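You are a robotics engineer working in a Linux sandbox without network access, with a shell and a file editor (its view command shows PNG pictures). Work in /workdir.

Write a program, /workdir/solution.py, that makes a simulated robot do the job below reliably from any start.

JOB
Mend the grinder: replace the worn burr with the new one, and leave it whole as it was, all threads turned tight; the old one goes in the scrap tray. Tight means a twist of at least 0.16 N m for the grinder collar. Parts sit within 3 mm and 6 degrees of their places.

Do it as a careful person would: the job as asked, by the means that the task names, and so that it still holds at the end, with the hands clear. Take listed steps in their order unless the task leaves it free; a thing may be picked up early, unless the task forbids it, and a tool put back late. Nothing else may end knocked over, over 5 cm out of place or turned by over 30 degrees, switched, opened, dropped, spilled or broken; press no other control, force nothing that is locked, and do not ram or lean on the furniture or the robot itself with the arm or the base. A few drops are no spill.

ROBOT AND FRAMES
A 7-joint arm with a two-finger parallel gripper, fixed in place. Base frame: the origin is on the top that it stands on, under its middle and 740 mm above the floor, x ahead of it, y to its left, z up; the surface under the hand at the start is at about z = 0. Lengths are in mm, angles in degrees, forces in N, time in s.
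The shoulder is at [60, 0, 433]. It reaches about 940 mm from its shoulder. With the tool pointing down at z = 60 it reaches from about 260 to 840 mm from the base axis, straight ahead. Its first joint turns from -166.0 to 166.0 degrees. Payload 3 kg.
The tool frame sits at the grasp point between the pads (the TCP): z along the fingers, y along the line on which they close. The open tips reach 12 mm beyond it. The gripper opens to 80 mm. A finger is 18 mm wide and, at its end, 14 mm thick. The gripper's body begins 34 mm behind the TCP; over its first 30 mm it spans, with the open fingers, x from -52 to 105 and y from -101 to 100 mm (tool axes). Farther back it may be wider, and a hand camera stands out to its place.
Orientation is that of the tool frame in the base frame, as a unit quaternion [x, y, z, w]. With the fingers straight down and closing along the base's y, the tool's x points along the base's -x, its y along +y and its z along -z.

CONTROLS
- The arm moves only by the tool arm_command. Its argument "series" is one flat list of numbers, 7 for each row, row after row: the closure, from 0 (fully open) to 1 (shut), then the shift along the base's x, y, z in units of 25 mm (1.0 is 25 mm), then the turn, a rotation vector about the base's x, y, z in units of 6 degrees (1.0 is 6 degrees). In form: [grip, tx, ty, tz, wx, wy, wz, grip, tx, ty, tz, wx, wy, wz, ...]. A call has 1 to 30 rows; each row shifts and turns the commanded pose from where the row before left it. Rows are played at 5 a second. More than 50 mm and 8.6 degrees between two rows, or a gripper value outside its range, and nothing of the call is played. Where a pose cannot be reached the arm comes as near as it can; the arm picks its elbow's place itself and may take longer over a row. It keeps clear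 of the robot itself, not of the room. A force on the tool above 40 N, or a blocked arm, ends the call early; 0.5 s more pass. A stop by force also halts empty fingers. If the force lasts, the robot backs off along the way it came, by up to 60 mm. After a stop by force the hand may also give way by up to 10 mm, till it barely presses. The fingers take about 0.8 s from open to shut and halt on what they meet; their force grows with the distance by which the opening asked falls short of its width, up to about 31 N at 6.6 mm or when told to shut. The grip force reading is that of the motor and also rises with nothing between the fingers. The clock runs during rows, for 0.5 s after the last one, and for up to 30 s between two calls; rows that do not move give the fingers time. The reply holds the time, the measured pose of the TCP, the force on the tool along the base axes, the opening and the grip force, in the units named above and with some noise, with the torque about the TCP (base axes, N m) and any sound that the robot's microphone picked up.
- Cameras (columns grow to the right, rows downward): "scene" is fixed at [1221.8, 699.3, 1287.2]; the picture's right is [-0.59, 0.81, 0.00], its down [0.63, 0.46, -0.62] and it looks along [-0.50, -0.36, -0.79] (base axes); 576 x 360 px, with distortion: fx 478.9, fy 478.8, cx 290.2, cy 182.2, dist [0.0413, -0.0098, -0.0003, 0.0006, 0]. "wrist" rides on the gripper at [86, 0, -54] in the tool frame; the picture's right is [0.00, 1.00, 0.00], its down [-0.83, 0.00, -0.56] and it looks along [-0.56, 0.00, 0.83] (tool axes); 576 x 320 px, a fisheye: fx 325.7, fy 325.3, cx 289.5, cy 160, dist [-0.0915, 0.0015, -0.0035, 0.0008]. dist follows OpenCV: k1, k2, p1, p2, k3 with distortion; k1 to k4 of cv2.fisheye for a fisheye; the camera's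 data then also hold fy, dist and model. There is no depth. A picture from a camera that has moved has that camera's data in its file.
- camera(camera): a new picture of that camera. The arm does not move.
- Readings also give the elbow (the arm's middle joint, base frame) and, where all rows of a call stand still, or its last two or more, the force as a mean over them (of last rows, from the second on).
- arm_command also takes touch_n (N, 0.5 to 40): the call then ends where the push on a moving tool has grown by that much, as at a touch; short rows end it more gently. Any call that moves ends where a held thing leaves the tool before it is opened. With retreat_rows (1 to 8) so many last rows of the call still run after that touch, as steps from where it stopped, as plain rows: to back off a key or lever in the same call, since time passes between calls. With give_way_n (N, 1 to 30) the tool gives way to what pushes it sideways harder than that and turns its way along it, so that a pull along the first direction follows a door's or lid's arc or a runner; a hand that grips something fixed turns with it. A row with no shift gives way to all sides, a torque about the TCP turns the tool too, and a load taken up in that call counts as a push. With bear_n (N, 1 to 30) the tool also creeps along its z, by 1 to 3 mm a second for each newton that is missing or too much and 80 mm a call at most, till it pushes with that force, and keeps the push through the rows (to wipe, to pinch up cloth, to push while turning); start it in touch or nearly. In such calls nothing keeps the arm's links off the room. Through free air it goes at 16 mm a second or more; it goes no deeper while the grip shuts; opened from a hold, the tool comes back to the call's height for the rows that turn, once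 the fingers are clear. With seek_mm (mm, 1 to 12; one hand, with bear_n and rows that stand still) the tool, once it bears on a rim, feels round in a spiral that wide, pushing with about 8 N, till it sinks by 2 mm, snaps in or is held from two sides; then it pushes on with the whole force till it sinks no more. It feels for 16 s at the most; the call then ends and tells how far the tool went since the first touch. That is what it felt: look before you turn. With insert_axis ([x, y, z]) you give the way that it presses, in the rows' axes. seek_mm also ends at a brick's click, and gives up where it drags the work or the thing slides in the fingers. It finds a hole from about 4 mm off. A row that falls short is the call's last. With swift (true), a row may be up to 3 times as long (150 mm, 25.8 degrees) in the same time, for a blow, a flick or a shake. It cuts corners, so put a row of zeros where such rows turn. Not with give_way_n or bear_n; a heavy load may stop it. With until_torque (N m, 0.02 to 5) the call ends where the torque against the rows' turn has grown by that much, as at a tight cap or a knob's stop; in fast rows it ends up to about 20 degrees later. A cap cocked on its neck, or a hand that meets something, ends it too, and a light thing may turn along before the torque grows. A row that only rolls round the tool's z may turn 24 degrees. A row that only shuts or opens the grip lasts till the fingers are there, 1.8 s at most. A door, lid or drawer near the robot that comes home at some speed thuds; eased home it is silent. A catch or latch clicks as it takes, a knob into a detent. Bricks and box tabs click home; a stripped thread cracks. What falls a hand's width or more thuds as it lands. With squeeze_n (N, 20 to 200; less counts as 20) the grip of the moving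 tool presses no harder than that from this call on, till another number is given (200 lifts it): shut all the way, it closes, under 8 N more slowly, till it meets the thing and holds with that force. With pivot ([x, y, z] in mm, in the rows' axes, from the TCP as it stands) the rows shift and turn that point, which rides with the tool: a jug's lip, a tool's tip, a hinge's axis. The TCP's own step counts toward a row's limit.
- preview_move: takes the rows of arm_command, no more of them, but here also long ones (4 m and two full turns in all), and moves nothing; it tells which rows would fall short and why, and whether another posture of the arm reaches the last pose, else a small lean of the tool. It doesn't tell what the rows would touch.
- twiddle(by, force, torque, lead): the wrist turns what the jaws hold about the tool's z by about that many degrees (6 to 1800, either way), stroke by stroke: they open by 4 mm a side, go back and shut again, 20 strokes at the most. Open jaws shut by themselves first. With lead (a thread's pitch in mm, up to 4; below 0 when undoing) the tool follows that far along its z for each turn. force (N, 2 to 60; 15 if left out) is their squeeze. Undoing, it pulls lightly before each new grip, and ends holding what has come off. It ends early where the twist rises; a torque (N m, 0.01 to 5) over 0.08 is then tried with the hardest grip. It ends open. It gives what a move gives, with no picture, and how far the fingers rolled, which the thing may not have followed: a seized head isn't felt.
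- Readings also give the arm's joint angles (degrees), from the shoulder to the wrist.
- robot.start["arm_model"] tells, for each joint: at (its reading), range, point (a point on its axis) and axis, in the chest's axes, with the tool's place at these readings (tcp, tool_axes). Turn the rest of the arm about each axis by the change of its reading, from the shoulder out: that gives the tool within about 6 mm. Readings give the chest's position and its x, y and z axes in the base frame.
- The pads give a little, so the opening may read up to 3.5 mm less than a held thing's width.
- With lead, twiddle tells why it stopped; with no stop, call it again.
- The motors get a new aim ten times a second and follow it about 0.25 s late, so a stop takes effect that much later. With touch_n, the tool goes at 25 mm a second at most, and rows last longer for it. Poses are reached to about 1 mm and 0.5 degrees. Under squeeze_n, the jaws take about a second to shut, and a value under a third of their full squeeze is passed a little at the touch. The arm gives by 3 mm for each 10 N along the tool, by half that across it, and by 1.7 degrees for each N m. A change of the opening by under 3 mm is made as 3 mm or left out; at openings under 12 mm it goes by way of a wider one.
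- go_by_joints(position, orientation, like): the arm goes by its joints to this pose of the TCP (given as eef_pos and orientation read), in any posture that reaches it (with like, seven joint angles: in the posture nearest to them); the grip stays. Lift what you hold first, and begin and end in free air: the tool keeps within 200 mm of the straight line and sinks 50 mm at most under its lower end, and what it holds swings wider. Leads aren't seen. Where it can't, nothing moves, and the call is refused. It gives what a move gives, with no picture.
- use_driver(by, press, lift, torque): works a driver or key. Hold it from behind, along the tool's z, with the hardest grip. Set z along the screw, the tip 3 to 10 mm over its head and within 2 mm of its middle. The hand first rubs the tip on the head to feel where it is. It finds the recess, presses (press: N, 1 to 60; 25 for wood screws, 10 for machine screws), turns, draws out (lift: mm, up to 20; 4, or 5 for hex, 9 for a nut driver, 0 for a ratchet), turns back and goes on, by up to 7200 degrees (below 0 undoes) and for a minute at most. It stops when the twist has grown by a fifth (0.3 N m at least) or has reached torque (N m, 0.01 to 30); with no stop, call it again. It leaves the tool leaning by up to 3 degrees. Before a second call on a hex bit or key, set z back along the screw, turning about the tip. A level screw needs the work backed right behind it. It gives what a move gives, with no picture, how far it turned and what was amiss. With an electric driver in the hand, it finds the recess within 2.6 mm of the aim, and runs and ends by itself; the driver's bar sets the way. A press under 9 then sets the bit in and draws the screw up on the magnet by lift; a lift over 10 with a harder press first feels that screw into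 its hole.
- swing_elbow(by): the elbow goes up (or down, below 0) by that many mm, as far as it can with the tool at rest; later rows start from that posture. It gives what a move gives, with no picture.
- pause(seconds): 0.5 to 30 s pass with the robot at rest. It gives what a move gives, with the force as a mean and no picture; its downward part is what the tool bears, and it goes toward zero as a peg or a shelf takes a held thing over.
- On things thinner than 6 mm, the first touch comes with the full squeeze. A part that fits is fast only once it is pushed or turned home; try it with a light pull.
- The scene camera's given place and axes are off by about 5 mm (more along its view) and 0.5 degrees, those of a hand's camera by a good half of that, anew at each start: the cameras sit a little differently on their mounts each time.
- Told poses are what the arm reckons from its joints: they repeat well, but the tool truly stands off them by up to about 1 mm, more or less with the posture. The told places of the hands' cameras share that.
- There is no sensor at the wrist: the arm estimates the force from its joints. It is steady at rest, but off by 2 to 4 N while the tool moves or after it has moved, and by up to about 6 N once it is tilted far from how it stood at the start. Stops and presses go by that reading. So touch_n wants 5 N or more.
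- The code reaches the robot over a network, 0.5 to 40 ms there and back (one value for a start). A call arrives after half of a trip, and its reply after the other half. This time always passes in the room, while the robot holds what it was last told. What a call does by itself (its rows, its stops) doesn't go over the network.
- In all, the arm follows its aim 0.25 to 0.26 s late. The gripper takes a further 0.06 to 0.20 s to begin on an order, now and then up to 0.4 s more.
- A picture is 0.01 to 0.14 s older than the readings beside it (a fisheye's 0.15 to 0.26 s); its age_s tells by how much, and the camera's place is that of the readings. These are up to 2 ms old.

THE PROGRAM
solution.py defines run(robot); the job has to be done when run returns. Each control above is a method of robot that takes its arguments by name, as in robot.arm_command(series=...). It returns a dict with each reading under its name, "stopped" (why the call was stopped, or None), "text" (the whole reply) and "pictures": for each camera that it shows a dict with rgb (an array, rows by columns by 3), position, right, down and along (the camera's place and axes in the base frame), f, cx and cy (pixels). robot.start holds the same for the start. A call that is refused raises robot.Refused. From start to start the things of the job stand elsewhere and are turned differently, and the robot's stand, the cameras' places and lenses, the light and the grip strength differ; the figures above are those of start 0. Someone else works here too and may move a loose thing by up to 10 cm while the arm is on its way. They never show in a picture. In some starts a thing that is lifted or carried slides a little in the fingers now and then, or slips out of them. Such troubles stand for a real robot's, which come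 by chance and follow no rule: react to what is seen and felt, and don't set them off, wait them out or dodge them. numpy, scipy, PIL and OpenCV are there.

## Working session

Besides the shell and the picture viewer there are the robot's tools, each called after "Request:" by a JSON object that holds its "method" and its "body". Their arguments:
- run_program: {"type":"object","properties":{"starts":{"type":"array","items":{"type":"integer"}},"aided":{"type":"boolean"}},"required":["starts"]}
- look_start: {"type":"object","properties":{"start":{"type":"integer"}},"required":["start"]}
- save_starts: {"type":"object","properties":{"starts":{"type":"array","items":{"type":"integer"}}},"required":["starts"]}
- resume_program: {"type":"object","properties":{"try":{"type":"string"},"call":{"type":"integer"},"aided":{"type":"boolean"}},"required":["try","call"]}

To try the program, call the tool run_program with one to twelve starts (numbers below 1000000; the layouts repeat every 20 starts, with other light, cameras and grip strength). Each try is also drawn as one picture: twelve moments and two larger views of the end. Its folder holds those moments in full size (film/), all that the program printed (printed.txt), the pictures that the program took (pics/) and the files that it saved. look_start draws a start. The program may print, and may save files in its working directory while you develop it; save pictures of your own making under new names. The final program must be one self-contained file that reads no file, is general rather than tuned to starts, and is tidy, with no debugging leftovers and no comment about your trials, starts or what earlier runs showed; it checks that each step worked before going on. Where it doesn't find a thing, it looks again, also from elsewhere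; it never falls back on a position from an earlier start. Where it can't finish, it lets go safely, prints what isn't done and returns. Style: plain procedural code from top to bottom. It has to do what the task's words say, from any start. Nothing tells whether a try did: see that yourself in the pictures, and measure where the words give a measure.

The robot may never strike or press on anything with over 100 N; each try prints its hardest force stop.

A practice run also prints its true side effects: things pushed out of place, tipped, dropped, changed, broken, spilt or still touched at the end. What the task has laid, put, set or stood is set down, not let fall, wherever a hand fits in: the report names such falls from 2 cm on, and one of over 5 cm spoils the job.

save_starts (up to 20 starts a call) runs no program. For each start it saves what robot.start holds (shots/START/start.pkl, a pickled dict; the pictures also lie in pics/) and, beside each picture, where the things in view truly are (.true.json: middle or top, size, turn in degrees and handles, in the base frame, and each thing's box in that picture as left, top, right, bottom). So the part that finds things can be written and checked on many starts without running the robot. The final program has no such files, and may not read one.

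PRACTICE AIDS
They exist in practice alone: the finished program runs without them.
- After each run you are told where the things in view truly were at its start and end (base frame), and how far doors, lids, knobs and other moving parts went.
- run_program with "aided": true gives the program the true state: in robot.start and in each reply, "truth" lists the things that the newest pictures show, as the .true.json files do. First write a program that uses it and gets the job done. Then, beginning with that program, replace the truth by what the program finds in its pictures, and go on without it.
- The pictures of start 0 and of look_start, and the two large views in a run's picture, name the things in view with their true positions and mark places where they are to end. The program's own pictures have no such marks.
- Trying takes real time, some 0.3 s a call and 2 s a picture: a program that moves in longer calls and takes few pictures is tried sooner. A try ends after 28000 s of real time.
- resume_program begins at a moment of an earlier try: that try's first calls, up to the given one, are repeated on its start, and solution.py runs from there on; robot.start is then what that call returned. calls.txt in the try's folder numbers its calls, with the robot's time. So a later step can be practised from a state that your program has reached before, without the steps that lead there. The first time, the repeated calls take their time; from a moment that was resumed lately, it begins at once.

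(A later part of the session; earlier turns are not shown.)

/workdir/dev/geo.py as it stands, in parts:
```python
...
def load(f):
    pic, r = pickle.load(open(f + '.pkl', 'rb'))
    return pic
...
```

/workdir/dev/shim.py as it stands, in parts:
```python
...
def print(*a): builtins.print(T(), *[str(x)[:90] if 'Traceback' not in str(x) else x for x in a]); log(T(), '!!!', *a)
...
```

```bash
cd /workdir/runs/069_start204; awk 'NR>=184 && NR<=335 {printf "%s:%s%s ", $1, $2, substr($4,1,1)}' calls.txt; echo; python3 - <<'E'
import cv2, numpy as np, json
np.set_printoptions(precision=0, suppress=True)
ids=[219,231,249,256,263,270,278,286,327,337,341,353]
ims=[]
for i in ids:
    im=cv2.imread('pics/%03d_wrist.png'%i)[::-1,::-1].copy(); j=json.load(open('pics/%03d_wrist.json'%i))
    A=np.array([j['right'],j['down'],j['along']]); C=np.array([[0,1,0],[-.83,0,-.56],[-.56,0,.83]]); R=A.T@C
    tcp=np.array(j['position'])-R@[86,0,-54]; print(i,tcp,'z',np.round(R[:,2]*100),'x',np.round(R[:,0]*100))
    cv2.putText(im,str(i),(5,20),0,0.7,(0,0,255),2); ims.append(cv2.resize(im,(460,256)))
cv2.imwrite('/workdir/pics/m4.png',np.vstack([np.hstack(ims[i:i+3]) for i in range(0,12,3)]))
E
```

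```text
184:313.6a 185:314.6a 186:314.6c 187:316.6a 188:317.6a 189:319.9a 190:321.5a 191:323.3a 192:324.2a 193:326.1a 194:327.4a 195:330.3a 196:331.3a 197:331.3c 198:334.2a 199:335.4g 200:336.3a 201:336.3c 202:341.1a 203:342.3g 204:343.2a 205:343.2c 206:349.8a 207:350.8a 208:352.3g 209:353.2a 210:353.2c 211:373.0a 212:373.9a 213:373.9c 214:376.4a 215:377.6g 216:378.5a 217:378.5c 218:381.3a 219:382.2a 220:382.2c 221:384.1a 222:385.4a 223:386.9a 224:388.2a 225:389.9a 226:390.8a 227:390.9c 228:393.4a 229:394.3a 230:394.3c 231:397.1a 232:398.0a 233:398.1c 234:399.9a 235:401.2a 236:402.4a 237:403.8a 238:408.7a 239:410.0g 240:411.9a 241:411.9c 242:415.4a 243:416.4g 244:417.4a 245:417.4c 246:423.2a 247:425.6a 248:425.6c 249:427.5a 250:428.8a 251:431.1a 252:432.8a 253:434.5a 254:435.4a 255:438.1a 256:438.8a 257:440.5a 258:441.2a 259:442.0a 260:443.1a 261:443.8a 262:444.7a 263:445.4a 264:446.2a 265:447.3a 266:448.0a 267:448.8a 268:449.6a 269:450.3a 270:451.4a 271:452.1a 272:453.0a 273:453.7a 274:454.4a 275:455.6a 276:456.3a 277:457.1a 278:457.9a 279:458.6a 280:465.6a 281:467.0a 282:468.2g 283:469.3g 284:470.5g 285:471.6g 286:472.6a 287:472.6c 288:474.3a 289:479.3a 290:480.4a 291:482.5a 292:489.9a 293:491.1g 294:492.2g 295:493.2a 296:493.2c 297:497.2a 298:498.4g 299:499.3a 300:499.4c 301:501.3a 302:502.2a 303:504.7a 304:506.4a 305:507.8a 306:509.2a 307:514.3a 308:515.5g 309:516.6g 310:517.5a 311:517.5c 312:520.5a 313:521.5g 314:522.5a 315:522.5c 316:525.5a 317:526.6g 318:527.5a 319:527.5c 320:534.1a 321:535.0a 322:536.3g 323:537.6g 324:538.5a 325:538.6c 326:554.5a 327:555.5g 328:556.5a 329:556.5c 330:560.0a 331:561.3g 332:562.3a 333:562.3c 334:567.9a 335:569.0g 
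219 [206. 286. 101.] z [   0.   -0. -100.] x [ 19. -98.   0.]
231 [265. 308. 252.] z [  -0.   -0. -100.] x [ 89. -46.  -0.]
249 [224. 306. 100.] z [   1.   -0. -100.] x [-69. -73.  -0.]
256 [224. 306. 100.] z [   0.    1. -100.] x [-69. -73.  -1.]
263 [225. 306. 100.] z [  -1.   -1. -100.] x [-69. -73.   1.]
270 [225. 306. 101.] z [   0.    0. -100.] x [-68. -73.  -0.]
278 [225. 292. 100.] z [  0.  13. -99.] x [  3. -99. -13.]
286 [212. 301. 101.] z [ 12.   5. -99.] x [-91. -41. -13.]
327 [419. 633.  66.] z [ 12.   0. -99.] x [-99.   0. -12.]
337 [276. 401. 205.] z [  -0.    0. -100.] x [ 30. -96.  -0.]
341 [425. 633. 100.] z [   0.    0. -100.] x [-100.   -0.   -0.]
353 [432. 569. 252.] z [  -0.    0. -100.] x [ 87. -50.  -0.]
```

View /workdir/pics/m4.png

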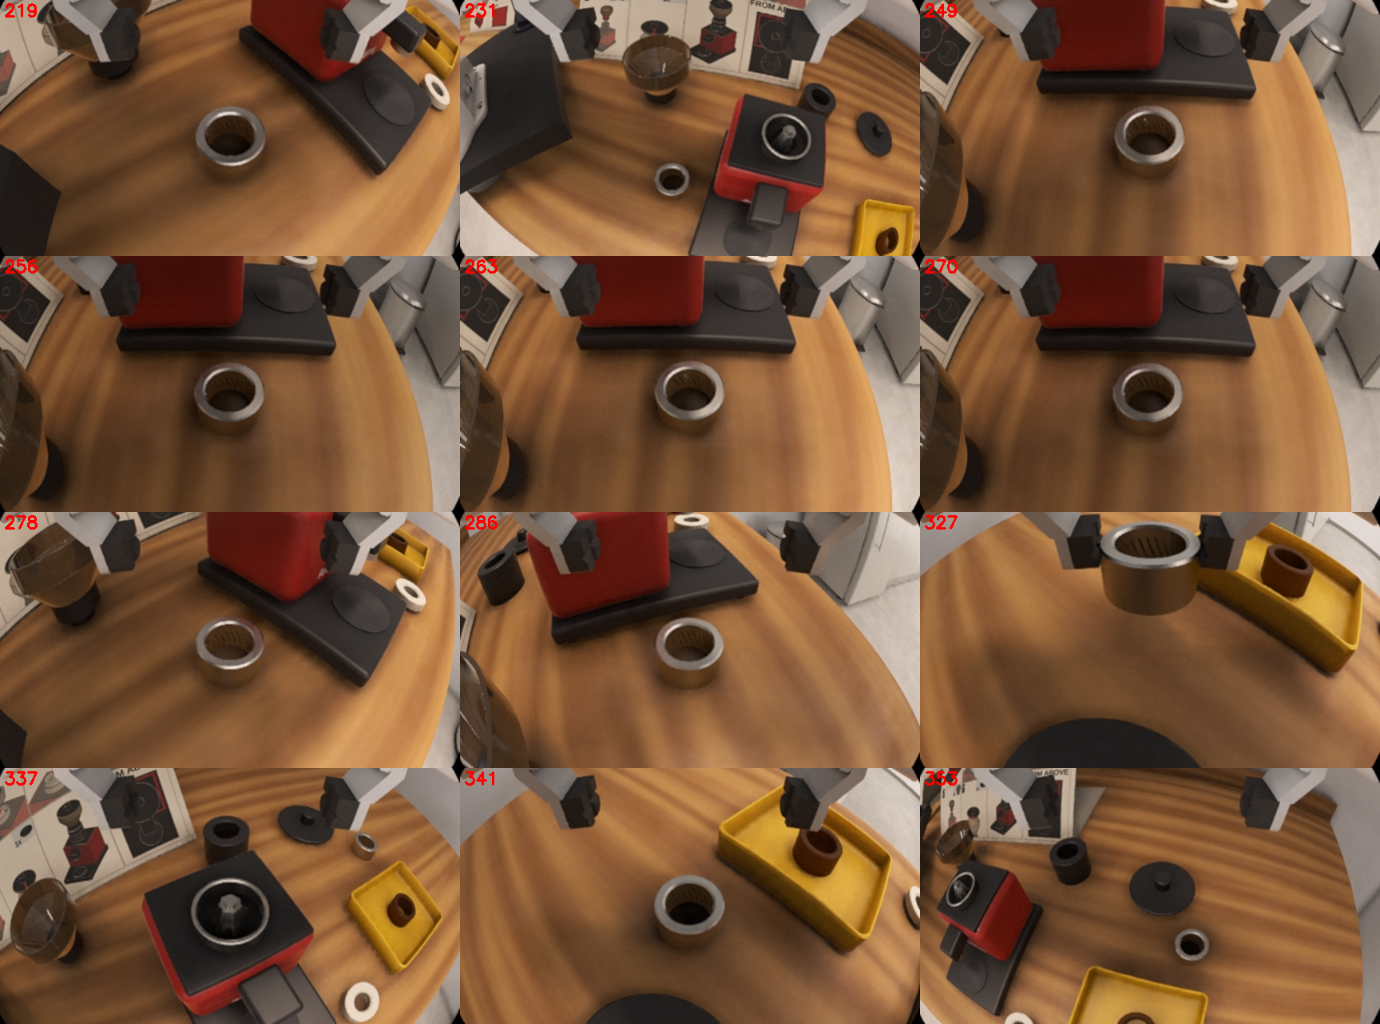

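```bash
cd /workdir/dev; cat exp7.py; cat > exp10.py <<'E'


def run(robot):
    print(robot.start['text'].replace('\n', ' | '))
E
cat main.py exp10.py > ../solution.py
```

```text
def _run(robot):
    import glob
    for f in [g for r in ('052_start158', '050_start7', '050_start4') for g in glob.glob('/workdir/runs/%s/log.pkl' % r)]:
        P, S = pickle.load(open(f, 'rb'))
        hit = [i for i, p in enumerate(P) if abs(p[1]['time'] - robot.start['time']) < 1.5 and np.abs(np.array(p[1]['eef_pos']) - robot.start['eef_pos']).max() < 3]
        if hit: break
    state.update(S); state.update(reply=robot.start, held=None, failed=[], closure=0, wood={})
    prepare(*P[0][:2]); prepare(*P[1][:2])
    k = [i for i, (p, r, x) in enumerate(P) if p['model'] != 'fisheye' and x['where']][0]
    pics = [prepare(*P[i][:2]) for i in (k - 8, k - 7, k - 6, k - 5, k)]
    state['where'] = P[k + 1][2]['where']
    state['tray'] = min(filter(None, (find_tray(p, grinder_centre(), 600) for p in pics[:4])), key=lambda t: abs(t['shown'] - 1.1))
    map_bench(pics)
    state['where'] = {n: dict(v) for n, v in P[hit[0]][2]['where'].items()}
    persist(robot, *((build_in, 'new burr') if '158' in f else (scrap, 'worn burr')))
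    print('step done')
```

Request:
{"method": "resume_program", "body": {"try": "069_start204", "call": 254}}

```text
start 204: the program ran to its end; ended at 435 s after 0 calls; force stops 1, the hardest at 40 N; side effects: mill burr is still touched; picture: runs/071_start204/film.png
truly, at the start (base frame, mm): new burr middle [206.0, 287.0, 12.0], turned -25.0 degrees; bean hopper middle [276.0, 403.0, 187.0], turned 45.0 degrees; hopper lid middle [276.0, 403.0, 239.0], turned 45.0 degrees; grinder collar middle [276.0, 403.0, 133.0], turned 45.0 degrees; scrap tray top [481.0, 523.0, 4.0], turned 45.0 degrees; grinder body middle [295.0, 384.0, 64.0], turned 45.0 degrees; leaflet middle [-33.0, 468.0, 133.0], turned 50.0 degrees
truly, at the end (base frame, mm): new burr middle [224.0, 306.0, 51.0], turned -22.0 degrees; pressure ring middle [426.0, 393.0, 8.0], turned 135.0 degrees; bean hopper middle [85.0, 353.0, 44.0], turned 55.0 degrees; hopper lid middle [326.0, 653.0, 15.0], turned 37.0 degrees; grinder collar middle [225.0, 552.0, 24.0], turned 62.0 degrees; worn burr middle [482.0, 526.0, 16.0], turned 49.0 degrees; scrap tray top [481.0, 524.0, 4.0], turned 45.0 degrees; grinder body middle [295.0, 384.0, 64.0], turned 45.0 degrees; leaflet middle [-33.0, 468.0, 133.0], turned 50.0 degrees; scrap tray middle [481.0, 524.0, 14.0], turned 45.0 degrees
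time: 435.4 | eef_pos: [220.3, 304.2, 67.1] | orientation: [-0.208, 0.976, 0.012, 0.056] | contact_force: [0.6, 0.6, -3.4] | ft_torque: [-0.13, 0.02, -0.11] | opening: 40.3 | finger_force: 31.7 | joint angles: [-10.0, 51.0, 50.4, 149.7, -110.5, 39.8, 114.1] | elbow: [345.0, 14.1, 591.0] | joints allow a turn about the tool's z of: [20.0, -360.0] | chest position: [0.1, -0.0, 433.0] | chest axes: [[1.0, 0.0, 0.0], [0.0, 1.0, 0.0], [0.0, 0.0, 1.0]] | stops so far: 1, the hardest at 40 N
```

Request:
{"method": "resume_program", "body": {"try": "069_start204", "call": 255}}

```text
start 204: the program ran to its end; ended at 438 s after 0 calls; force stops 0; side effects: mill burr is still touched; picture: runs/072_start204/film.png
truly, at the start (base frame, mm): new burr middle [206.0, 287.0, 12.0], turned -25.0 degrees; bean hopper middle [276.0, 403.0, 187.0], turned 45.0 degrees; hopper lid middle [276.0, 403.0, 239.0], turned 45.0 degrees; grinder collar middle [276.0, 403.0, 133.0], turned 45.0 degrees; scrap tray top [481.0, 523.0, 4.0], turned 45.0 degrees; grinder body middle [295.0, 384.0, 64.0], turned 45.0 degrees; leaflet middle [-33.0, 468.0, 133.0], turned 50.0 degrees
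truly, at the end (base frame, mm): new burr middle [224.0, 306.0, 176.0], turned -22.0 degrees; pressure ring middle [426.0, 393.0, 8.0], turned 135.0 degrees; bean hopper middle [85.0, 353.0, 44.0], turned 55.0 degrees; hopper lid middle [326.0, 653.0, 15.0], turned 37.0 degrees; grinder collar middle [225.0, 552.0, 24.0], turned 62.0 degrees; worn burr middle [482.0, 526.0, 16.0], turned 49.0 degrees; scrap tray top [481.0, 524.0, 4.0], turned 45.0 degrees; grinder body middle [295.0, 384.0, 64.0], turned 45.0 degrees; leaflet middle [-33.0, 468.0, 133.0], turned 50.0 degrees; scrap tray middle [481.0, 524.0, 14.0], turned 45.0 degrees
time: 438.1 | eef_pos: [219.9, 304.1, 192.1] | orientation: [-0.208, 0.976, 0.012, 0.056] | contact_force: [-0.8, -1.5, -2.0] | ft_torque: [0.12, -0.02, 0.02] | opening: 40.3 | finger_force: 31.7 | joint angles: [-36.5, 30.4, 83.8, 161.4, -78.2, 33.4, 94.3] | elbow: [244.0, -33.9, 701.0] | out of reach, approached as far as the arm can: row 7 (row 7: the arm would meet the robot's body; short by 6.0 mm and 0.0 degrees) | joints allow a turn about the tool's z of: [10.0, -300.0] | chest position: [0.1, -0.0, 433.0] | chest axes: [[1.0, 0.0, 0.0], [0.0, 1.0, 0.0], [0.0, 0.0, 1.0]] | stops so far: 1, the hardest at 40 N
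```

Request:
{"method": "resume_program", "body": {"try": "069_start204", "call": 257}}

```text
start 204: the program ran to its end; ended at 440 s after 0 calls; force stops 0; side effects: mill burr is still touched; picture: runs/073_start204/film.png
truly, at the start (base frame, mm): new burr middle [206.0, 287.0, 12.0], turned -25.0 degrees; bean hopper middle [276.0, 403.0, 187.0], turned 45.0 degrees; hopper lid middle [276.0, 403.0, 239.0], turned 45.0 degrees; grinder collar middle [276.0, 403.0, 133.0], turned 45.0 degrees; scrap tray top [481.0, 523.0, 4.0], turned 45.0 degrees; grinder body middle [295.0, 384.0, 64.0], turned 45.0 degrees; leaflet middle [-33.0, 468.0, 133.0], turned 50.0 degrees
truly, at the end (base frame, mm): new burr middle [224.0, 306.0, 185.0], turned -22.0 degrees; pressure ring middle [426.0, 393.0, 8.0], turned 135.0 degrees; bean hopper middle [85.0, 353.0, 44.0], turned 55.0 degrees; hopper lid middle [326.0, 653.0, 15.0], turned 37.0 degrees; grinder collar middle [225.0, 552.0, 24.0], turned 62.0 degrees; worn burr middle [482.0, 526.0, 16.0], turned 49.0 degrees; scrap tray top [481.0, 524.0, 4.0], turned 45.0 degrees; grinder body middle [295.0, 384.0, 64.0], turned 45.0 degrees; leaflet middle [-33.0, 468.0, 133.0], turned 50.0 degrees; scrap tray middle [481.0, 524.0, 14.0], turned 45.0 degrees
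time: 440.5 | eef_pos: [220.3, 304.2, 201.2] | orientation: [-0.208, 0.976, 0.012, 0.056] | contact_force: [0.2, -1.5, -3.1] | ft_torque: [0.16, 0.08, 0.01] | opening: 40.3 | finger_force: 31.7 | joint angles: [-40.8, 44.8, 87.2, 161.3, -83.6, 47.2, 95.2] | elbow: [285.0, -84.9, 654.0] | out of reach, approached as far as the arm can: row 3 (row 3: the arm would meet the robot's body; short by 4.0 mm and 0.0 degrees) | joints allow a turn about the tool's z of: [10.0, -300.0] | chest position: [0.1, -0.0, 433.0] | chest axes: [[1.0, 0.0, 0.0], [0.0, 1.0, 0.0], [0.0, 0.0, 1.0]] | stops so far: 1, the hardest at 40 N
```

Request:
{"method": "resume_program", "body": {"try": "069_start204", "call": 280}}

```text
start 204: the program ran to its end; ended at 466 s after 0 calls; force stops 0; side effects: mill burr is still touched; picture: runs/074_start204/film.png
truly, at the start (base frame, mm): new burr middle [206.0, 287.0, 12.0], turned -25.0 degrees; bean hopper middle [276.0, 403.0, 187.0], turned 45.0 degrees; hopper lid middle [276.0, 403.0, 239.0], turned 45.0 degrees; grinder collar middle [276.0, 403.0, 133.0], turned 45.0 degrees; scrap tray top [481.0, 523.0, 4.0], turned 45.0 degrees; grinder body middle [295.0, 384.0, 64.0], turned 45.0 degrees; leaflet middle [-33.0, 468.0, 133.0], turned 50.0 degrees
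truly, at the end (base frame, mm): new burr middle [399.0, 593.0, 67.0], turned -43.0 degrees; pressure ring middle [426.0, 393.0, 8.0], turned 135.0 degrees; hopper lid middle [326.0, 653.0, 15.0], turned 37.0 degrees; grinder collar middle [225.0, 552.0, 24.0], turned 62.0 degrees; worn burr middle [482.0, 526.0, 16.0], turned 49.0 degrees; scrap tray top [481.0, 524.0, 4.0], turned 45.0 degrees; scrap tray middle [481.0, 524.0, 14.0], turned 45.0 degrees; grinder body middle [295.0, 384.0, 64.0], turned 45.0 degrees; leaflet middle [-33.0, 468.0, 133.0], turned 50.0 degrees
time: 465.6 | eef_pos: [394.4, 592.5, 83.5] | orientation: [-0.027, 0.998, 0.002, 0.06] | contact_force: [-0.2, -0.1, -3.5] | ft_torque: [-0.01, -0.1, -0.03] | opening: 40.3 | finger_force: 31.7 | joint angles: [17.2, 74.6, 56.1, 89.0, -79.1, 58.3, 97.1] | elbow: [343.0, 159.1, 473.0] | joints allow a turn about the tool's z of: [20.0, -300.0] | chest position: [0.1, -0.0, 433.0] | chest axes: [[1.0, 0.0, 0.0], [0.0, 1.0, 0.0], [0.0, 0.0, 1.0]] | stops so far: 1, the hardest at 40 N
```

Request:
{"method": "resume_program", "body": {"try": "069_start204", "call": 223}}

```text
start 204: the program ran to its end; ended at 387 s after 0 calls; force stops 0; side effects: mill body is still touched; picture: runs/075_start204/film.png
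truly, at the start (base frame, mm): new burr middle [206.0, 287.0, 12.0], turned -25.0 degrees; bean hopper middle [276.0, 403.0, 187.0], turned 45.0 degrees; hopper lid middle [276.0, 403.0, 239.0], turned 45.0 degrees; grinder collar middle [276.0, 403.0, 133.0], turned 45.0 degrees; scrap tray top [481.0, 523.0, 4.0], turned 45.0 degrees; grinder body middle [295.0, 384.0, 64.0], turned 45.0 degrees; leaflet middle [-33.0, 468.0, 133.0], turned 50.0 degrees
truly, at the end (base frame, mm): new burr middle [225.0, 306.0, 12.0], turned -22.0 degrees; pressure ring middle [426.0, 393.0, 8.0], turned 135.0 degrees; bean hopper middle [85.0, 353.0, 44.0], turned 55.0 degrees; hopper lid middle [326.0, 653.0, 15.0], turned 37.0 degrees; grinder collar middle [225.0, 552.0, 24.0], turned 62.0 degrees; worn burr middle [482.0, 526.0, 16.0], turned 49.0 degrees; scrap tray top [481.0, 524.0, 4.0], turned 45.0 degrees; grinder body middle [295.0, 384.0, 64.0], turned 45.0 degrees; leaflet middle [-33.0, 468.0, 133.0], turned 50.0 degrees; scrap tray middle [481.0, 524.0, 14.0], turned 45.0 degrees
time: 386.9 | eef_pos: [225.1, 306.2, 55.4] | orientation: [-0.398, 0.917, 0.002, 0.004] | contact_force: [-0.1, -0.9, -0.1] | ft_torque: [0.13, -0.07, -0.02] | opening: 62.1 | finger_force: 0.0 | joint angles: [60.6, 32.9, 4.7, 156.3, 16.1, -9.9, 1.7] | elbow: [172.0, 213.1, 654.0] | joints allow a turn about the tool's z of: [170.0, -290.0] | chest position: [0.1, -0.0, 433.0] | chest axes: [[1.0, 0.0, 0.0], [0.0, 1.0, 0.0], [0.0, 0.0, 1.0]] | stopped in row 5: the force on the tool changed by as much as was asked; the commanded pose now lies on the row's line, as far along as the tool got
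```

```bash
cd /workdir/dev; cp main_v54.py ../solution.py
```

```text
(no output)
```

```bash
cd /workdir/dev; cat > exp10.py <<'E'


def run(robot):
    print(' | '.join(l for l in robot.start['text'].split('\n') if not l.startswith(('chest', 'joints allow', 'finger', 'elbow'))))
E
cat main.py exp10.py > ../solution.py
```

```text
(no output)
```

Request:
{"method": "resume_program", "body": {"try": "069_start204", "call": 237}}

```text
start 204: the program ran to its end; ended at 404 s after 0 calls; force stops 1, the hardest at 40 N; side effects: none; picture: runs/076_start204/film.png
truly, at the start (base frame, mm): new burr middle [206.0, 287.0, 12.0], turned -25.0 degrees; bean hopper middle [276.0, 403.0, 187.0], turned 45.0 degrees; hopper lid middle [276.0, 403.0, 239.0], turned 45.0 degrees; grinder collar middle [276.0, 403.0, 133.0], turned 45.0 degrees; scrap tray top [481.0, 523.0, 4.0], turned 45.0 degrees; grinder body middle [295.0, 384.0, 64.0], turned 45.0 degrees; leaflet middle [-33.0, 468.0, 133.0], turned 50.0 degrees
truly, at the end (base frame, mm): new burr middle [225.0, 306.0, 12.0], turned -22.0 degrees; pressure ring middle [426.0, 393.0, 8.0], turned 135.0 degrees; bean hopper middle [85.0, 353.0, 44.0], turned 55.0 degrees; hopper lid middle [326.0, 653.0, 15.0], turned 37.0 degrees; grinder collar middle [225.0, 552.0, 24.0], turned 62.0 degrees; worn burr middle [482.0, 526.0, 16.0], turned 49.0 degrees; scrap tray top [481.0, 524.0, 4.0], turned 45.0 degrees; grinder body middle [295.0, 384.0, 64.0], turned 45.0 degrees; leaflet middle [-33.0, 468.0, 133.0], turned 50.0 degrees; scrap tray middle [481.0, 524.0, 14.0], turned 45.0 degrees
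time: 403.8 | eef_pos: [224.7, 305.1, 86.1] | orientation: [-0.397, 0.918, 0.002, 0.0] | contact_force: [-1.2, -1.5, -2.0] | ft_torque: [0.1, -0.13, 0.0] | opening: 62.1 | joint angles: [61.6, 25.5, 3.1, 159.4, 13.4, -5.1, 4.2] | stops so far: 1, the hardest at 40 N
```

Request:
{"method": "resume_program", "body": {"try": "069_start204", "call": 251}}

```text
start 204: the program ran to its end; ended at 431 s after 0 calls; force stops 0; side effects: none; picture: runs/077_start204/film.png
truly, at the start (base frame, mm): new burr middle [206.0, 287.0, 12.0], turned -25.0 degrees; bean hopper middle [276.0, 403.0, 187.0], turned 45.0 degrees; hopper lid middle [276.0, 403.0, 239.0], turned 45.0 degrees; grinder collar middle [276.0, 403.0, 133.0], turned 45.0 degrees; scrap tray top [481.0, 523.0, 4.0], turned 45.0 degrees; grinder body middle [295.0, 384.0, 64.0], turned 45.0 degrees; leaflet middle [-33.0, 468.0, 133.0], turned 50.0 degrees
truly, at the end (base frame, mm): new burr middle [225.0, 306.0, 12.0], turned -22.0 degrees; pressure ring middle [426.0, 393.0, 8.0], turned 135.0 degrees; bean hopper middle [85.0, 353.0, 44.0], turned 55.0 degrees; hopper lid middle [326.0, 653.0, 15.0], turned 37.0 degrees; grinder collar middle [225.0, 552.0, 24.0], turned 62.0 degrees; worn burr middle [482.0, 526.0, 16.0], turned 49.0 degrees; scrap tray top [481.0, 524.0, 4.0], turned 45.0 degrees; grinder body middle [295.0, 384.0, 64.0], turned 45.0 degrees; leaflet middle [-33.0, 468.0, 133.0], turned 50.0 degrees; scrap tray middle [481.0, 524.0, 14.0], turned 45.0 degrees
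time: 431.1 | eef_pos: [220.6, 304.4, 28.5] | orientation: [-0.208, 0.976, 0.012, 0.056] | contact_force: [-0.1, 0.3, -0.7] | ft_torque: [-0.18, 0.09, 0.09] | opening: 62.1 | joint angles: [-2.9, 54.8, 42.9, 145.1, -116.2, 38.1, 118.7] | stops so far: 1, the hardest at 40 N
```

```bash
cd /workdir/dev; cp main_v54.py ../solution.py
```

```text
(no output)
```

```bash
cd /workdir && md5sum solution.py dev/main.py dev/main_v54.py && wc -l solution.py && python3 -m py_compile solution.py && grep -n "open(\|pickle\|np.load\|imread\|imwrite\|truth\|savez\|\.save(" solution.py; grep -n "^def \|^import\|^from" solution.py
```

```text
92e535f737f401b01a3817e1ab702830  solution.py
92e535f737f401b01a3817e1ab702830  dev/main.py
92e535f737f401b01a3817e1ab702830  dev/main_v54.py
1441 solution.py
7:import cv2
8:import numpy as np
9:from scipy import ndimage
10:from scipy.optimize import least_squares
11:from scipy.spatial.transform import Rotation
77:def unit(v):
81:def apart(a, b):
85:def azimuth(point):
89:def outward(point):
93:def lean(axis):
97:def heading(direction):
101:def circle(radius, z, count=16):
106:def plane_grid(centre, half, z, step):
112:def turn_between(a, b):
117:def orientation(pose):
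121:def make_pose(point, rotation, near_yaw):
127:def shifted(pose, by):
131:def backed(pose, distance):
135:def beyond(*excess):
140:def seen_along(points, centre, yaw):
146:def size(name):
151:def middle_of(name, place):
155:def depth(name, axis):
162:def camera_frame(pic, mount=None):
171:def project(pic, points, mount=None):
187:def sample(image, uv, outside=np.nan):
194:def share(pic, mask, points):
199:def prepare(picture, reading):
217:def is_wood(pic):
222:def is_red(pic):
226:def is_yellow(pic):
231:def is_dark(pic):
236:def is_paper(pic):
241:def behind_fingers(pic, points):
254:def part_frame(pic, foot, axis):
262:def outline(name, eye):
290:def find_edges(pic, points, tangents, reach):
309:def fit_part(pics, name, foot, axis=UP, slack=(5, 5, 0, 0, 0, 0), reaches=(3, 2, 2), frame=np.eye(3)):
344:def best_fit(fits, least=0):
349:def has_colour(name, tint):
355:def edge_directions(pic, grid, step):
363:def agreement(edges, cells, normals, rim):
371:def circle_scores(pic, name, foot, half, step):
384:def likely_places(pic, name, foot, half):
394:def find_upright(pic, name, foot, half):
399:def find_leaning(pic, name, foot):
409:def onto_level(pic, points, z):
415:def likely_patches(pics, name, near, half):
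426:def likely_poses(pics, name, patch, floor):
447:def colour_share(pics, name, fit):
455:def hollowness(pics, centre, normal):
466:def fit_freely(pics, name, guess):
476:def calibrate(pics, foot):
500:def guess_grinder(pic):
511:def find_heading(pics, centre):
523:def find_tray(pic, near, half):
538:def arm_chain(joints):
550:def solve_joints(poses):
566:def within_reach(poses):
578:def wrist_bend(joints):
585:def grinder_centre():
589:def in_grinder(place):
593:def is_tipped(place):
597:def from_grinder(points):
603:def map_leaflet(pics, grid, bare, heights):
619:def map_bench(pics):
646:def room_round(points, without=None):
662:def hand_spheres(opening):
675:def clearances(poses, joints, opening, without=None):
688:def measured_pose():
694:def held_place():
700:def record_grip(foot, axis):
705:def held_tilt():
711:def lose_part():
720:def note(reply):
728:def rows_through(waypoints, step, turn):
739:def move(robot, *waypoints, step=25, turn=8, rest=0, **limits):
749:def rise(robot, by, **limits):
753:def back_off(robot, by):
757:def set_opening(robot, opening):
762:def room_at(poses, joints):
767:def route(goal, room):
793:def take_posture(robot, point, rotation, like):
802:def unhook(robot):
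814:def straighten(robot):
825:def travel(robot, goal):
844:def pose_costs(name, poses):
860:def choose_pose(name, poses, costs):
869:def take_picture(robot, camera='wrist'):
873:def look_from(robot, pose):
879:def overview_pose(point, height, turn):
889:def find_grinder(robot):
904:def survey(robot):
938:def resting_height(name):
943:def plausible(name, fit):
956:def find_anyhow(pics, name, near, half):
972:def find_in_grinder(pic, name, half):
980:def recognise(pic, name, half):
997:def search(robot, name):
1008:def hand_choices(place, pitches):
1015:def upright_grasps(name):
1029:def across_grasp(name, yaw, pitch):
1038:def tipped_grasps(name):
1049:def choose_grasp(name):
1054:def stand_up(robot):
1070:def locate(robot, name):
1088:def locate_in_grinder(robot, name):
1097:def is_seated(name, height):
1104:def reach_round(robot, name, pose):
1112:def close_on(robot, name):
1120:def unscrew(robot, pose):
1139:def lift(robot, name):
1151:def pick_up(robot, name):
1165:def check_grip(robot):
1181:def resting_poses(feet, yaws, tilt=0):
1191:def lower(robot, foot, yaw, tilt=0):
1214:def release(robot):
1220:def regrip(robot, yaw, pitch):
1230:def choose_spot(feet, costs, tilt=0, pitch=0):
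1242:def bare_spots(name):
1261:def park(robot):
1283:def stands_on_bench(place):
1287:def take_straight(robot, name):
1298:def put_aside(robot, name):
1306:def locate_tray(robot):
1318:def in_tray(robot, name):
1323:def scrap(robot, name):
1336:def build_in(robot, name):
1355:def feels_tight(robot):
1366:def tighten(robot, name):
1386:def persist(robot, step, *names):
1404:def let_go(robot):
1416:def run(robot):
```

```bash
cd /workdir && sed -n 1,330p solution.py
```

```text
"""Replaces the worn burr of a coffee grinder.

The grinder is taken apart from the top, the worn burr is laid in the scrap tray, and the stack is
built up again on the new burr. Every part is found by fitting its outline to the hand camera's picture.
A pose of the tool is [x, y, z, yaw, pitch, roll], with zero angles for fingers straight down.
"""
import cv2
import numpy as np
from scipy import ndimage
from scipy.optimize import least_squares
from scipy.spatial.transform import Rotation

UP = np.array([0.0, 0.0, 1.0])
FLAT = np.array([1.0, 1.0, 0.0])
DOWN = Rotation.from_quat([0, 1, 0, 0])
SHOULDER = np.array([60.0, 0.0, 433.0])
CAMERA_AT = np.array([86.0, 0.0, -54.0])
HAND_SECTION = [(-36, -100), (-34, -68), (-30, -37), (-4, -34), (24, -37), (34, -68), (36, -100)]  # x and z, over its whole width
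MOUNT_SECTION = [(-52, -100), (-52, -70), (-52, -43), (62, -40), (99, -50), (105, -80)]  # x and z of the camera and its mount
HAND_BODY = np.array([(x, y, z) for x, z in HAND_SECTION for y in np.linspace(-100, 100, 13)]
                     + [(x, y, z) for x, z in MOUNT_SECTION for y in np.linspace(-35, 35, 6)])
ARM_SPHERES = np.array([(0, 0, 55), (0, 80, 55), (-75, 80, 45), (-150, 50, 55), (-230, 0, 65)])  # along joints 5 and 6; radius
TWISTS = np.array([0, 0, 1, 0, 1, 0, 0])  # the joints that take the arm out of its plane
POST = np.array([-162.0, 179.0])  # the post on the robot's own stand
OVER_POST = [(55, -35, 75, 85, 35, 85, 95), (75, -45, 20, 55, 30, 80, 95),
             (65, -40, -5, 80, 5, 80, 75), (60, -25, 0, 135, 0, 70, 60)]  # joint angles that lead from behind it to its front
SURVEY_HEIGHT = 480
ROUTE_HEIGHT = 340
HOVER = 38
TRAY_FLOOR = 4
GRINDER_TOP = 106
GRINDER_BLOCKS = [(-27.5, 87.5, 60, 20), (5, 46, 50, 105), (-58, 22, 18, 92)]  # base, housing, chute: offset, half length, half width, top
LEAFLET_SLOPE = 1.8
THREAD_PITCH = 2.0
THREAD_LENGTH = 6.0
TIGHT_TORQUE = 0.4
STAND_UP_PATH = np.array([(82, 94), (72, 94), (50, 101), (15, 105), (-25, 101)])  # x and z of the TCP as it stands a lying hopper up

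# profile: (radius, height) corners of the turned part; edges: the corners that show as lines, under: from below only;
# face: a circle on its top, whose warmth and brightness lie in the given ranges relative to the bench;
# home: height of its foot in the grinder; sunk: how much of it is hidden there; over: the part that centres it there;
# hold, side: where the TCP grips it; width: the opening then; open: the opening to go round it.
DARK = dict(warmth=(-9, -1.0), brightness=(-9, -0.2))
STEEL = dict(warmth=(-9, -0.9), brightness=(-1.2, 9))
BURR = dict(profile=[(15, 0.6), (21, 0.6), (21, 22.8), (19.8, 24), (16.5, 24), (14.9, 22.3)], edges=[1, 2, 5], under=[0],
            face=(18, 24), home=105, sunk=14, over='seat', hold=28.5, side=0, width=41, open=62)
PARTS = {
    'lid': dict(DARK, profile=[(0, 0), (42, 0), (42, 7), (46.8, 7), (47, 9.6), (45.5, 11), (11, 11.4), (11, 27.5), (9.5, 29), (0, 29)],
                edges=[3, 4, 6, 7], under=[1], face=(30, 11), home=224, over='hopper', hold=25, side=0, width=21, open=50),
    'hopper': dict(profile=[(12, -0.6), (15.9, -0.6), (15.9, 12), (25.2, 12), (25, 31.8), (46.2, 64), (46.2, 87), (43.7, 87),
                            (43.7, 64.3), (22.5, 32.2), (12, 24)],
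                   edges=[1, 3, 4, 5, 6, 7, 8, 9], under=[0], face=(17, 28), warmth=(-9, 0.3), brightness=(-9, -0.5),
                   home=143, sunk=13, over='collar', hold=81, side=44.8, width=2.5, open=24),
    'collar': dict(DARK, profile=[(25, 0), (28.9, 0.2), (29, 46.1), (28, 47), (18, 47), (16.5, 45.7), (16.5, 33), (25, 33)],
                   edges=[1, 2, 5], under=[0, 6], face=(23, 47), home=109, over='ring', hold=39, side=0, width=57, open=80),
    'ring': dict(profile=[(11, 0), (14.5, 0), (14.5, 5.6), (22.6, 5.6), (22.6, 15.2), (21.7, 16), (13, 16), (11, 14)],
                 edges=[3, 4, 7], under=[0, 1], face=(17, 16), warmth=(-9, -0.8), brightness=(0.2, 9),
                 home=124, over='new burr', hold=15, side=0, width=44.5, open=66),
    'worn burr': dict(BURR, warmth=(-0.9, 9), brightness=(-9, -0.8)),
    'new burr': dict(BURR, **STEEL),
    'seat': dict(BURR, **STEEL, profile=[(22.1, 0), (24.3, 0), (24.3, 13.8), (22.1, 13.4)], edges=[2, 3], face=(23.2, 14), sunk=0),
}

state = {}


class Setback(Exception):
    """A step went wrong in a way that another attempt may mend."""


class Stuck(Exception):
    """The job cannot be finished."""


# ---------------------------------------------------------------- geometry

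def unit(v):
    return v / np.maximum(np.linalg.norm(v, axis=-1, keepdims=True), 1e-9)


def apart(a, b):
    return np.linalg.norm(a[..., :2] - b[..., :2], axis=-1)


def azimuth(point):
    return heading(point[..., :3] - SHOULDER)


def outward(point):
    return unit((point[..., :3] - SHOULDER) * FLAT)


def lean(axis):
    return np.degrees(np.arccos(np.clip(axis[2], -1, 1)))


def heading(direction):
    return np.degrees(np.arctan2(direction[..., 1], direction[..., 0]))


def circle(radius, z, count=16):
    a = np.arange(count) * 2 * np.pi / count
    return np.stack([radius * np.cos(a), radius * np.sin(a), z + 0 * a], 1)


def plane_grid(centre, half, z, step):
    span = np.arange(-half, half + step / 2, step)
    x, y = np.meshgrid(centre[0] + span, centre[1] + span)
    return np.stack([x, y, z + 0 * x], -1)


def turn_between(a, b):
    across = np.cross(a, b)
    return Rotation.from_rotvec(unit(across) * np.arctan2(np.linalg.norm(across), a @ b))


def orientation(pose):
    return Rotation.from_euler('ZYX', np.array(pose)[..., 3:], degrees=True) * DOWN


def make_pose(point, rotation, near_yaw):
    angles = (rotation * DOWN.inv()).as_euler('ZYX', degrees=True)
    angles[0] += 360 * np.round((near_yaw - angles[0]) / 360)
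    return np.array([*point, *angles])


def shifted(pose, by):
    return pose + np.array([*by, 0, 0, 0])


def backed(pose, distance):
    return shifted(pose, orientation(pose).apply([0, 0, -distance]))


def beyond(*excess):
    """The distance from a block, given how far a point lies outside each pair of its faces; below zero inside it."""
    return np.sqrt(sum(np.maximum(e, 0) ** 2 for e in excess)) + np.minimum(np.maximum.reduce(excess), 0)


def seen_along(points, centre, yaw):
    """The coordinates of points from centre, along the heading yaw and to the left of it."""
    x, y, yaw = points[..., 0] - centre[0], points[..., 1] - centre[1], np.radians(yaw)
    return x * np.cos(yaw) + y * np.sin(yaw), y * np.cos(yaw) - x * np.sin(yaw)


def size(name):
    """Radius and height of a part."""
    return np.max(PARTS[name]['profile'], 0)


def middle_of(name, place):
    return place['foot'] + size(name)[1] / 2 * place['axis']


def depth(name, axis):
    """How far a part with this axis reaches below its foot."""
    return np.max(np.array(PARTS[name]['profile']) @ [np.linalg.norm(axis[:2]), -axis[2]])


# ---------------------------------------------------------------- pictures

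def camera_frame(pic, mount=None):
    """Place and axes of a camera; for the hand's camera with the measured error of its mount."""
    if pic['model'] != 'fisheye':
        return pic['position'], pic['axes']
    mount = state['mount'] if mount is None else mount
    turn = Rotation.from_rotvec(mount[3:], degrees=True).as_matrix()
    return pic['position'] + mount[:3] @ pic['axes'], turn @ pic['axes']


def project(pic, points, mount=None):
    eye, axes = camera_frame(pic, mount)
    x, y, z = np.moveaxis((points - eye) @ axes.T, -1, 0)
    k = pic['dist']
    if pic['model'] == 'fisheye':
        rho = np.maximum(np.hypot(x, y), 1e-9)
        angle = np.arctan2(rho, z)
        q = np.minimum(angle, 1.3) ** 2
        scale = angle * (1 + q * (k[0] + q * (k[1] + q * (k[2] + q * k[3])))) / rho
    else:
        z = np.maximum(z, 1e-3)
        q = np.minimum((x * x + y * y) / z ** 2, 1)
        scale = (1 + q * (k[0] + q * (k[1] + q * k[4]))) / z
    return np.stack([pic['f'] * x * scale + pic['cx'], pic['fy'] * y * scale + pic['cy']], -1)


def sample(image, uv, outside=np.nan):
    flat = uv.reshape(-1, 2)
    rows = np.resize(flat, (len(flat) // 1000 + 1, 1000, 2)).astype(np.float32)
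    found = cv2.remap(image, rows, None, cv2.INTER_LINEAR, borderValue=[outside] * 4)
    return found.reshape(-1, *image.shape[2:])[:len(flat)].reshape(*uv.shape[:-1], *image.shape[2:])


def share(pic, mask, points):
    """The share of each set of points that falls on the mask."""
    return sample(np.float32(mask), project(pic, points), 0).mean(-1)


def prepare(picture, reading):
    """A picture with its linear light, its colours relative to the bench's wood, and the hand's state."""
    pic = dict(picture, position=np.array(picture['position'], float), tcp=np.array(reading['eef_pos'], float),
               tool=Rotation.from_quat(reading['orientation']).as_matrix(), opening=reading['opening'])
    u, _, vt = np.linalg.svd(np.array([pic['right'], pic['down'], pic['along']], float))
    pic['axes'] = u @ vt
    pic['light'] = cv2.GaussianBlur((pic['rgb'].astype(np.float32) / 255) ** 2.2, (0, 0), 0.6)
    red, green, blue = np.moveaxis(np.log(cv2.GaussianBlur(pic['light'], (0, 0), 0.8) + 0.002), -1, 0)
    colours = np.stack([red - green, green - blue, green], -1)
    if pic['model'] not in state['wood']:
        brown = ((colours > [0.35, 0.5, -4]) & (colours < [1.2, 1.8, 0])).all(-1)
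        state['wood'][pic['model']] = np.median(colours[brown], 0) if brown.any() else np.array([0.7, 1.0, -2.0])
    wood = state['wood'][pic['model']]
    woody = (np.abs(colours - wood) < [0.2, 0.25, 2]).all(-1)
    pic['tint'] = colours - np.float32(np.median(colours[woody], 0) if woody.mean() > 0.03 else wood)
    return pic


def is_wood(pic):
    red, yellow, bright = np.moveaxis(pic['tint'], -1, 0)
    return (np.abs(red) < 0.3) & (np.abs(yellow) < 0.55) & (bright > -1.8) & (red + yellow > -0.6)


def is_red(pic):
    return (pic['tint'][..., 0] > 0.6) & (pic['tint'][..., 1] < -0.3)


def is_yellow(pic):
    red, yellow, bright = np.moveaxis(pic['tint'], -1, 0)
    return (yellow > 0.45 + 1.5 * np.maximum(red, 0)) & (red < 0.3) & (bright > -1.5)


def is_dark(pic):
    red, yellow, bright = np.moveaxis(pic['tint'], -1, 0)
    return (red + yellow < -1.1) & (bright < -0.7)


def is_paper(pic):
    red, yellow, bright = np.moveaxis(pic['tint'], -1, 0)
    return (red + yellow < -0.9) & (bright > 0.2)


def behind_fingers(pic, points):
    local = (points - pic['tcp']) @ pic['tool']
    hidden = np.zeros(points.shape[:-1], bool)
    for x in (-11, 0, 11):
        part = (CAMERA_AT[0] - x) / np.maximum(CAMERA_AT[0] - local[..., 0], 1e-3)
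        y = np.abs(local[..., 1]) * part - pic['opening'] / 2
        z = CAMERA_AT[2] + (local[..., 2] - CAMERA_AT[2]) * part
        hidden |= (part < 1) & (z < 15) & (y > -3) & (y < 20 + 1.5 * np.maximum(5 - z, 0))
    return hidden


# ---------------------------------------------------------------- finding the parts in a picture

def part_frame(pic, foot, axis):
    """Axes of a part, z along its axis and x towards the camera, and the camera's place in them."""
    eye = camera_frame(pic)[0] - foot
    x = unit(eye - (eye @ axis) * axis)
    axes = np.array([x, np.cross(axis, x), axis])
    return axes, axes @ eye


def outline(name, eye):
    """The lines that a part shows to an eye in its own frame: points, tangents and corner numbers (-1 on a flank)."""
    profile = np.array(PARTS[name]['profile'], float)
    points, tangents, corners = [], [], []
    for i in PARTS[name]['edges'] + (PARTS[name]['under'] if eye[2] < 0 else []):
        ring = circle(*profile[i], int(2.5 * profile[i, 0]))
        points.append(ring)
        tangents.append(unit(np.cross(UP, ring)))
        corners += [i] * len(ring)
    for start, end in zip(profile, profile[1:]):
        dr, dz = end - start
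        cosine = (start[0] + dr / max(dz, 1e-6) * (eye[2] - start[1])) / eye[0]
        if dz > 6 and abs(cosine) < 1:
            r, z = np.linspace(start, end, int(dz / 2.5) + 2)[1:-1].T
            for sine in np.sqrt(1 - cosine ** 2) * np.array([-1, 1]):
                points.append(np.stack([r * cosine, r * sine, z], 1))
                tangents.append(np.tile(unit(np.array([dr * cosine, dr * sine, dz])), (len(r), 1)))
                corners += [-1] * len(r)
    points, tangents = np.vstack(points), np.vstack(tangents)
    solid = cv2.fillPoly(np.zeros((400, 200), np.uint8), [np.int32(np.round(profile * 4 + [0, 8]))], 1)
    solid = cv2.erode(solid, np.ones((3, 3)))
    rays = points[:, None] + unit(eye - points)[:, None] * np.arange(1.0, 100)[:, None]
    r = np.minimum(np.hypot(rays[..., 0], rays[..., 1]) * 4 + 0.5, 199).astype(int)
    z = np.clip(rays[..., 2] * 4 + 8.5, 0, 399).astype(int)
    seen = ~solid[z, r].any(1)
    return points[seen], tangents[seen], np.array(corners)[seen]


def find_edges(pic, points, tangents, reach):
    """The picture's nearest clear edge across each point: its pixel, normal and weight, and whether it is in view."""
    uv = project(pic, points)
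    along = unit(project(pic, points + 0.5 * tangents) - uv)
    normal = along[:, ::-1] * [1, -1]
    steps = np.arange(-reach - 1, reach + 1.01, 0.5)
    strip = uv[:, None, None] + steps[:, None, None] * normal[:, None, None] + np.arange(-2, 3)[:, None] * along[:, None, None]
    light = sample(pic['light'], strip).mean(2)
    in_view = np.isfinite(light).all((1, 2)) & ~behind_fingers(pic, points)
    light = np.nan_to_num(light)
    slope = np.sqrt(((light[:, 2:] - light[:, :-2]) ** 2).mean(2))
    left, mid, right = slope[:, :-2], slope[:, 1:-1], slope[:, 2:]
    peaks = np.where((mid >= left) & (mid > right), mid / (light[:, 2:-2].mean(2) + 0.01), 0)
    best = np.argmax(np.sqrt(peaks) * np.exp(-0.7 * (steps[2:-2] / reach) ** 2), 1)
    left, mid, right, strength = (values[np.arange(len(uv)), best] for values in (left, mid, right, peaks))
    shift = steps[2:-2][best] + 0.25 * np.clip((right - left) / np.maximum(2 * mid - left - right, 1e-6), -1, 1)
    return uv + shift[:, None] * normal, normal, np.minimum(strength / 0.12, 1) * in_view, in_view


def fit_part(pics, name, foot, axis=UP, slack=(5, 5, 0, 0, 0, 0), reaches=(3, 2, 2), frame=np.eye(3)):
    """Pulls a part's outline onto the pictures' edges; slack is how freely it shifts along and turns about the frame's axes."""
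    middle = size(name)[1] / 2
    hidden = PARTS[name].get('sunk', 0) - abs(foot[2] - PARTS[name]['home'])

    def moved(x):
        shift, turn = (x * slack).reshape(2, 3) @ frame.T
        turned = Rotation.from_rotvec(turn, degrees=True).apply(axis)
        return foot + shift + middle * (axis - turned), turned

    def misses(x):
        place, turned = moved(x)
        pixels = [project(pic, local @ part_frame(pic, place, turned)[0] + place) for pic, local in zip(pics, outlines)]
        return ((np.vstack(pixels) - uv) * normal).sum(1)

    x = np.zeros(6)
    for reach in reaches:
        outlines, edges = [], []
        for pic in pics:
            axes, eye = part_frame(pic, *moved(x))
            local, tangents, _ = outline(name, eye)
            shown = local[:, 2] >= hidden
```

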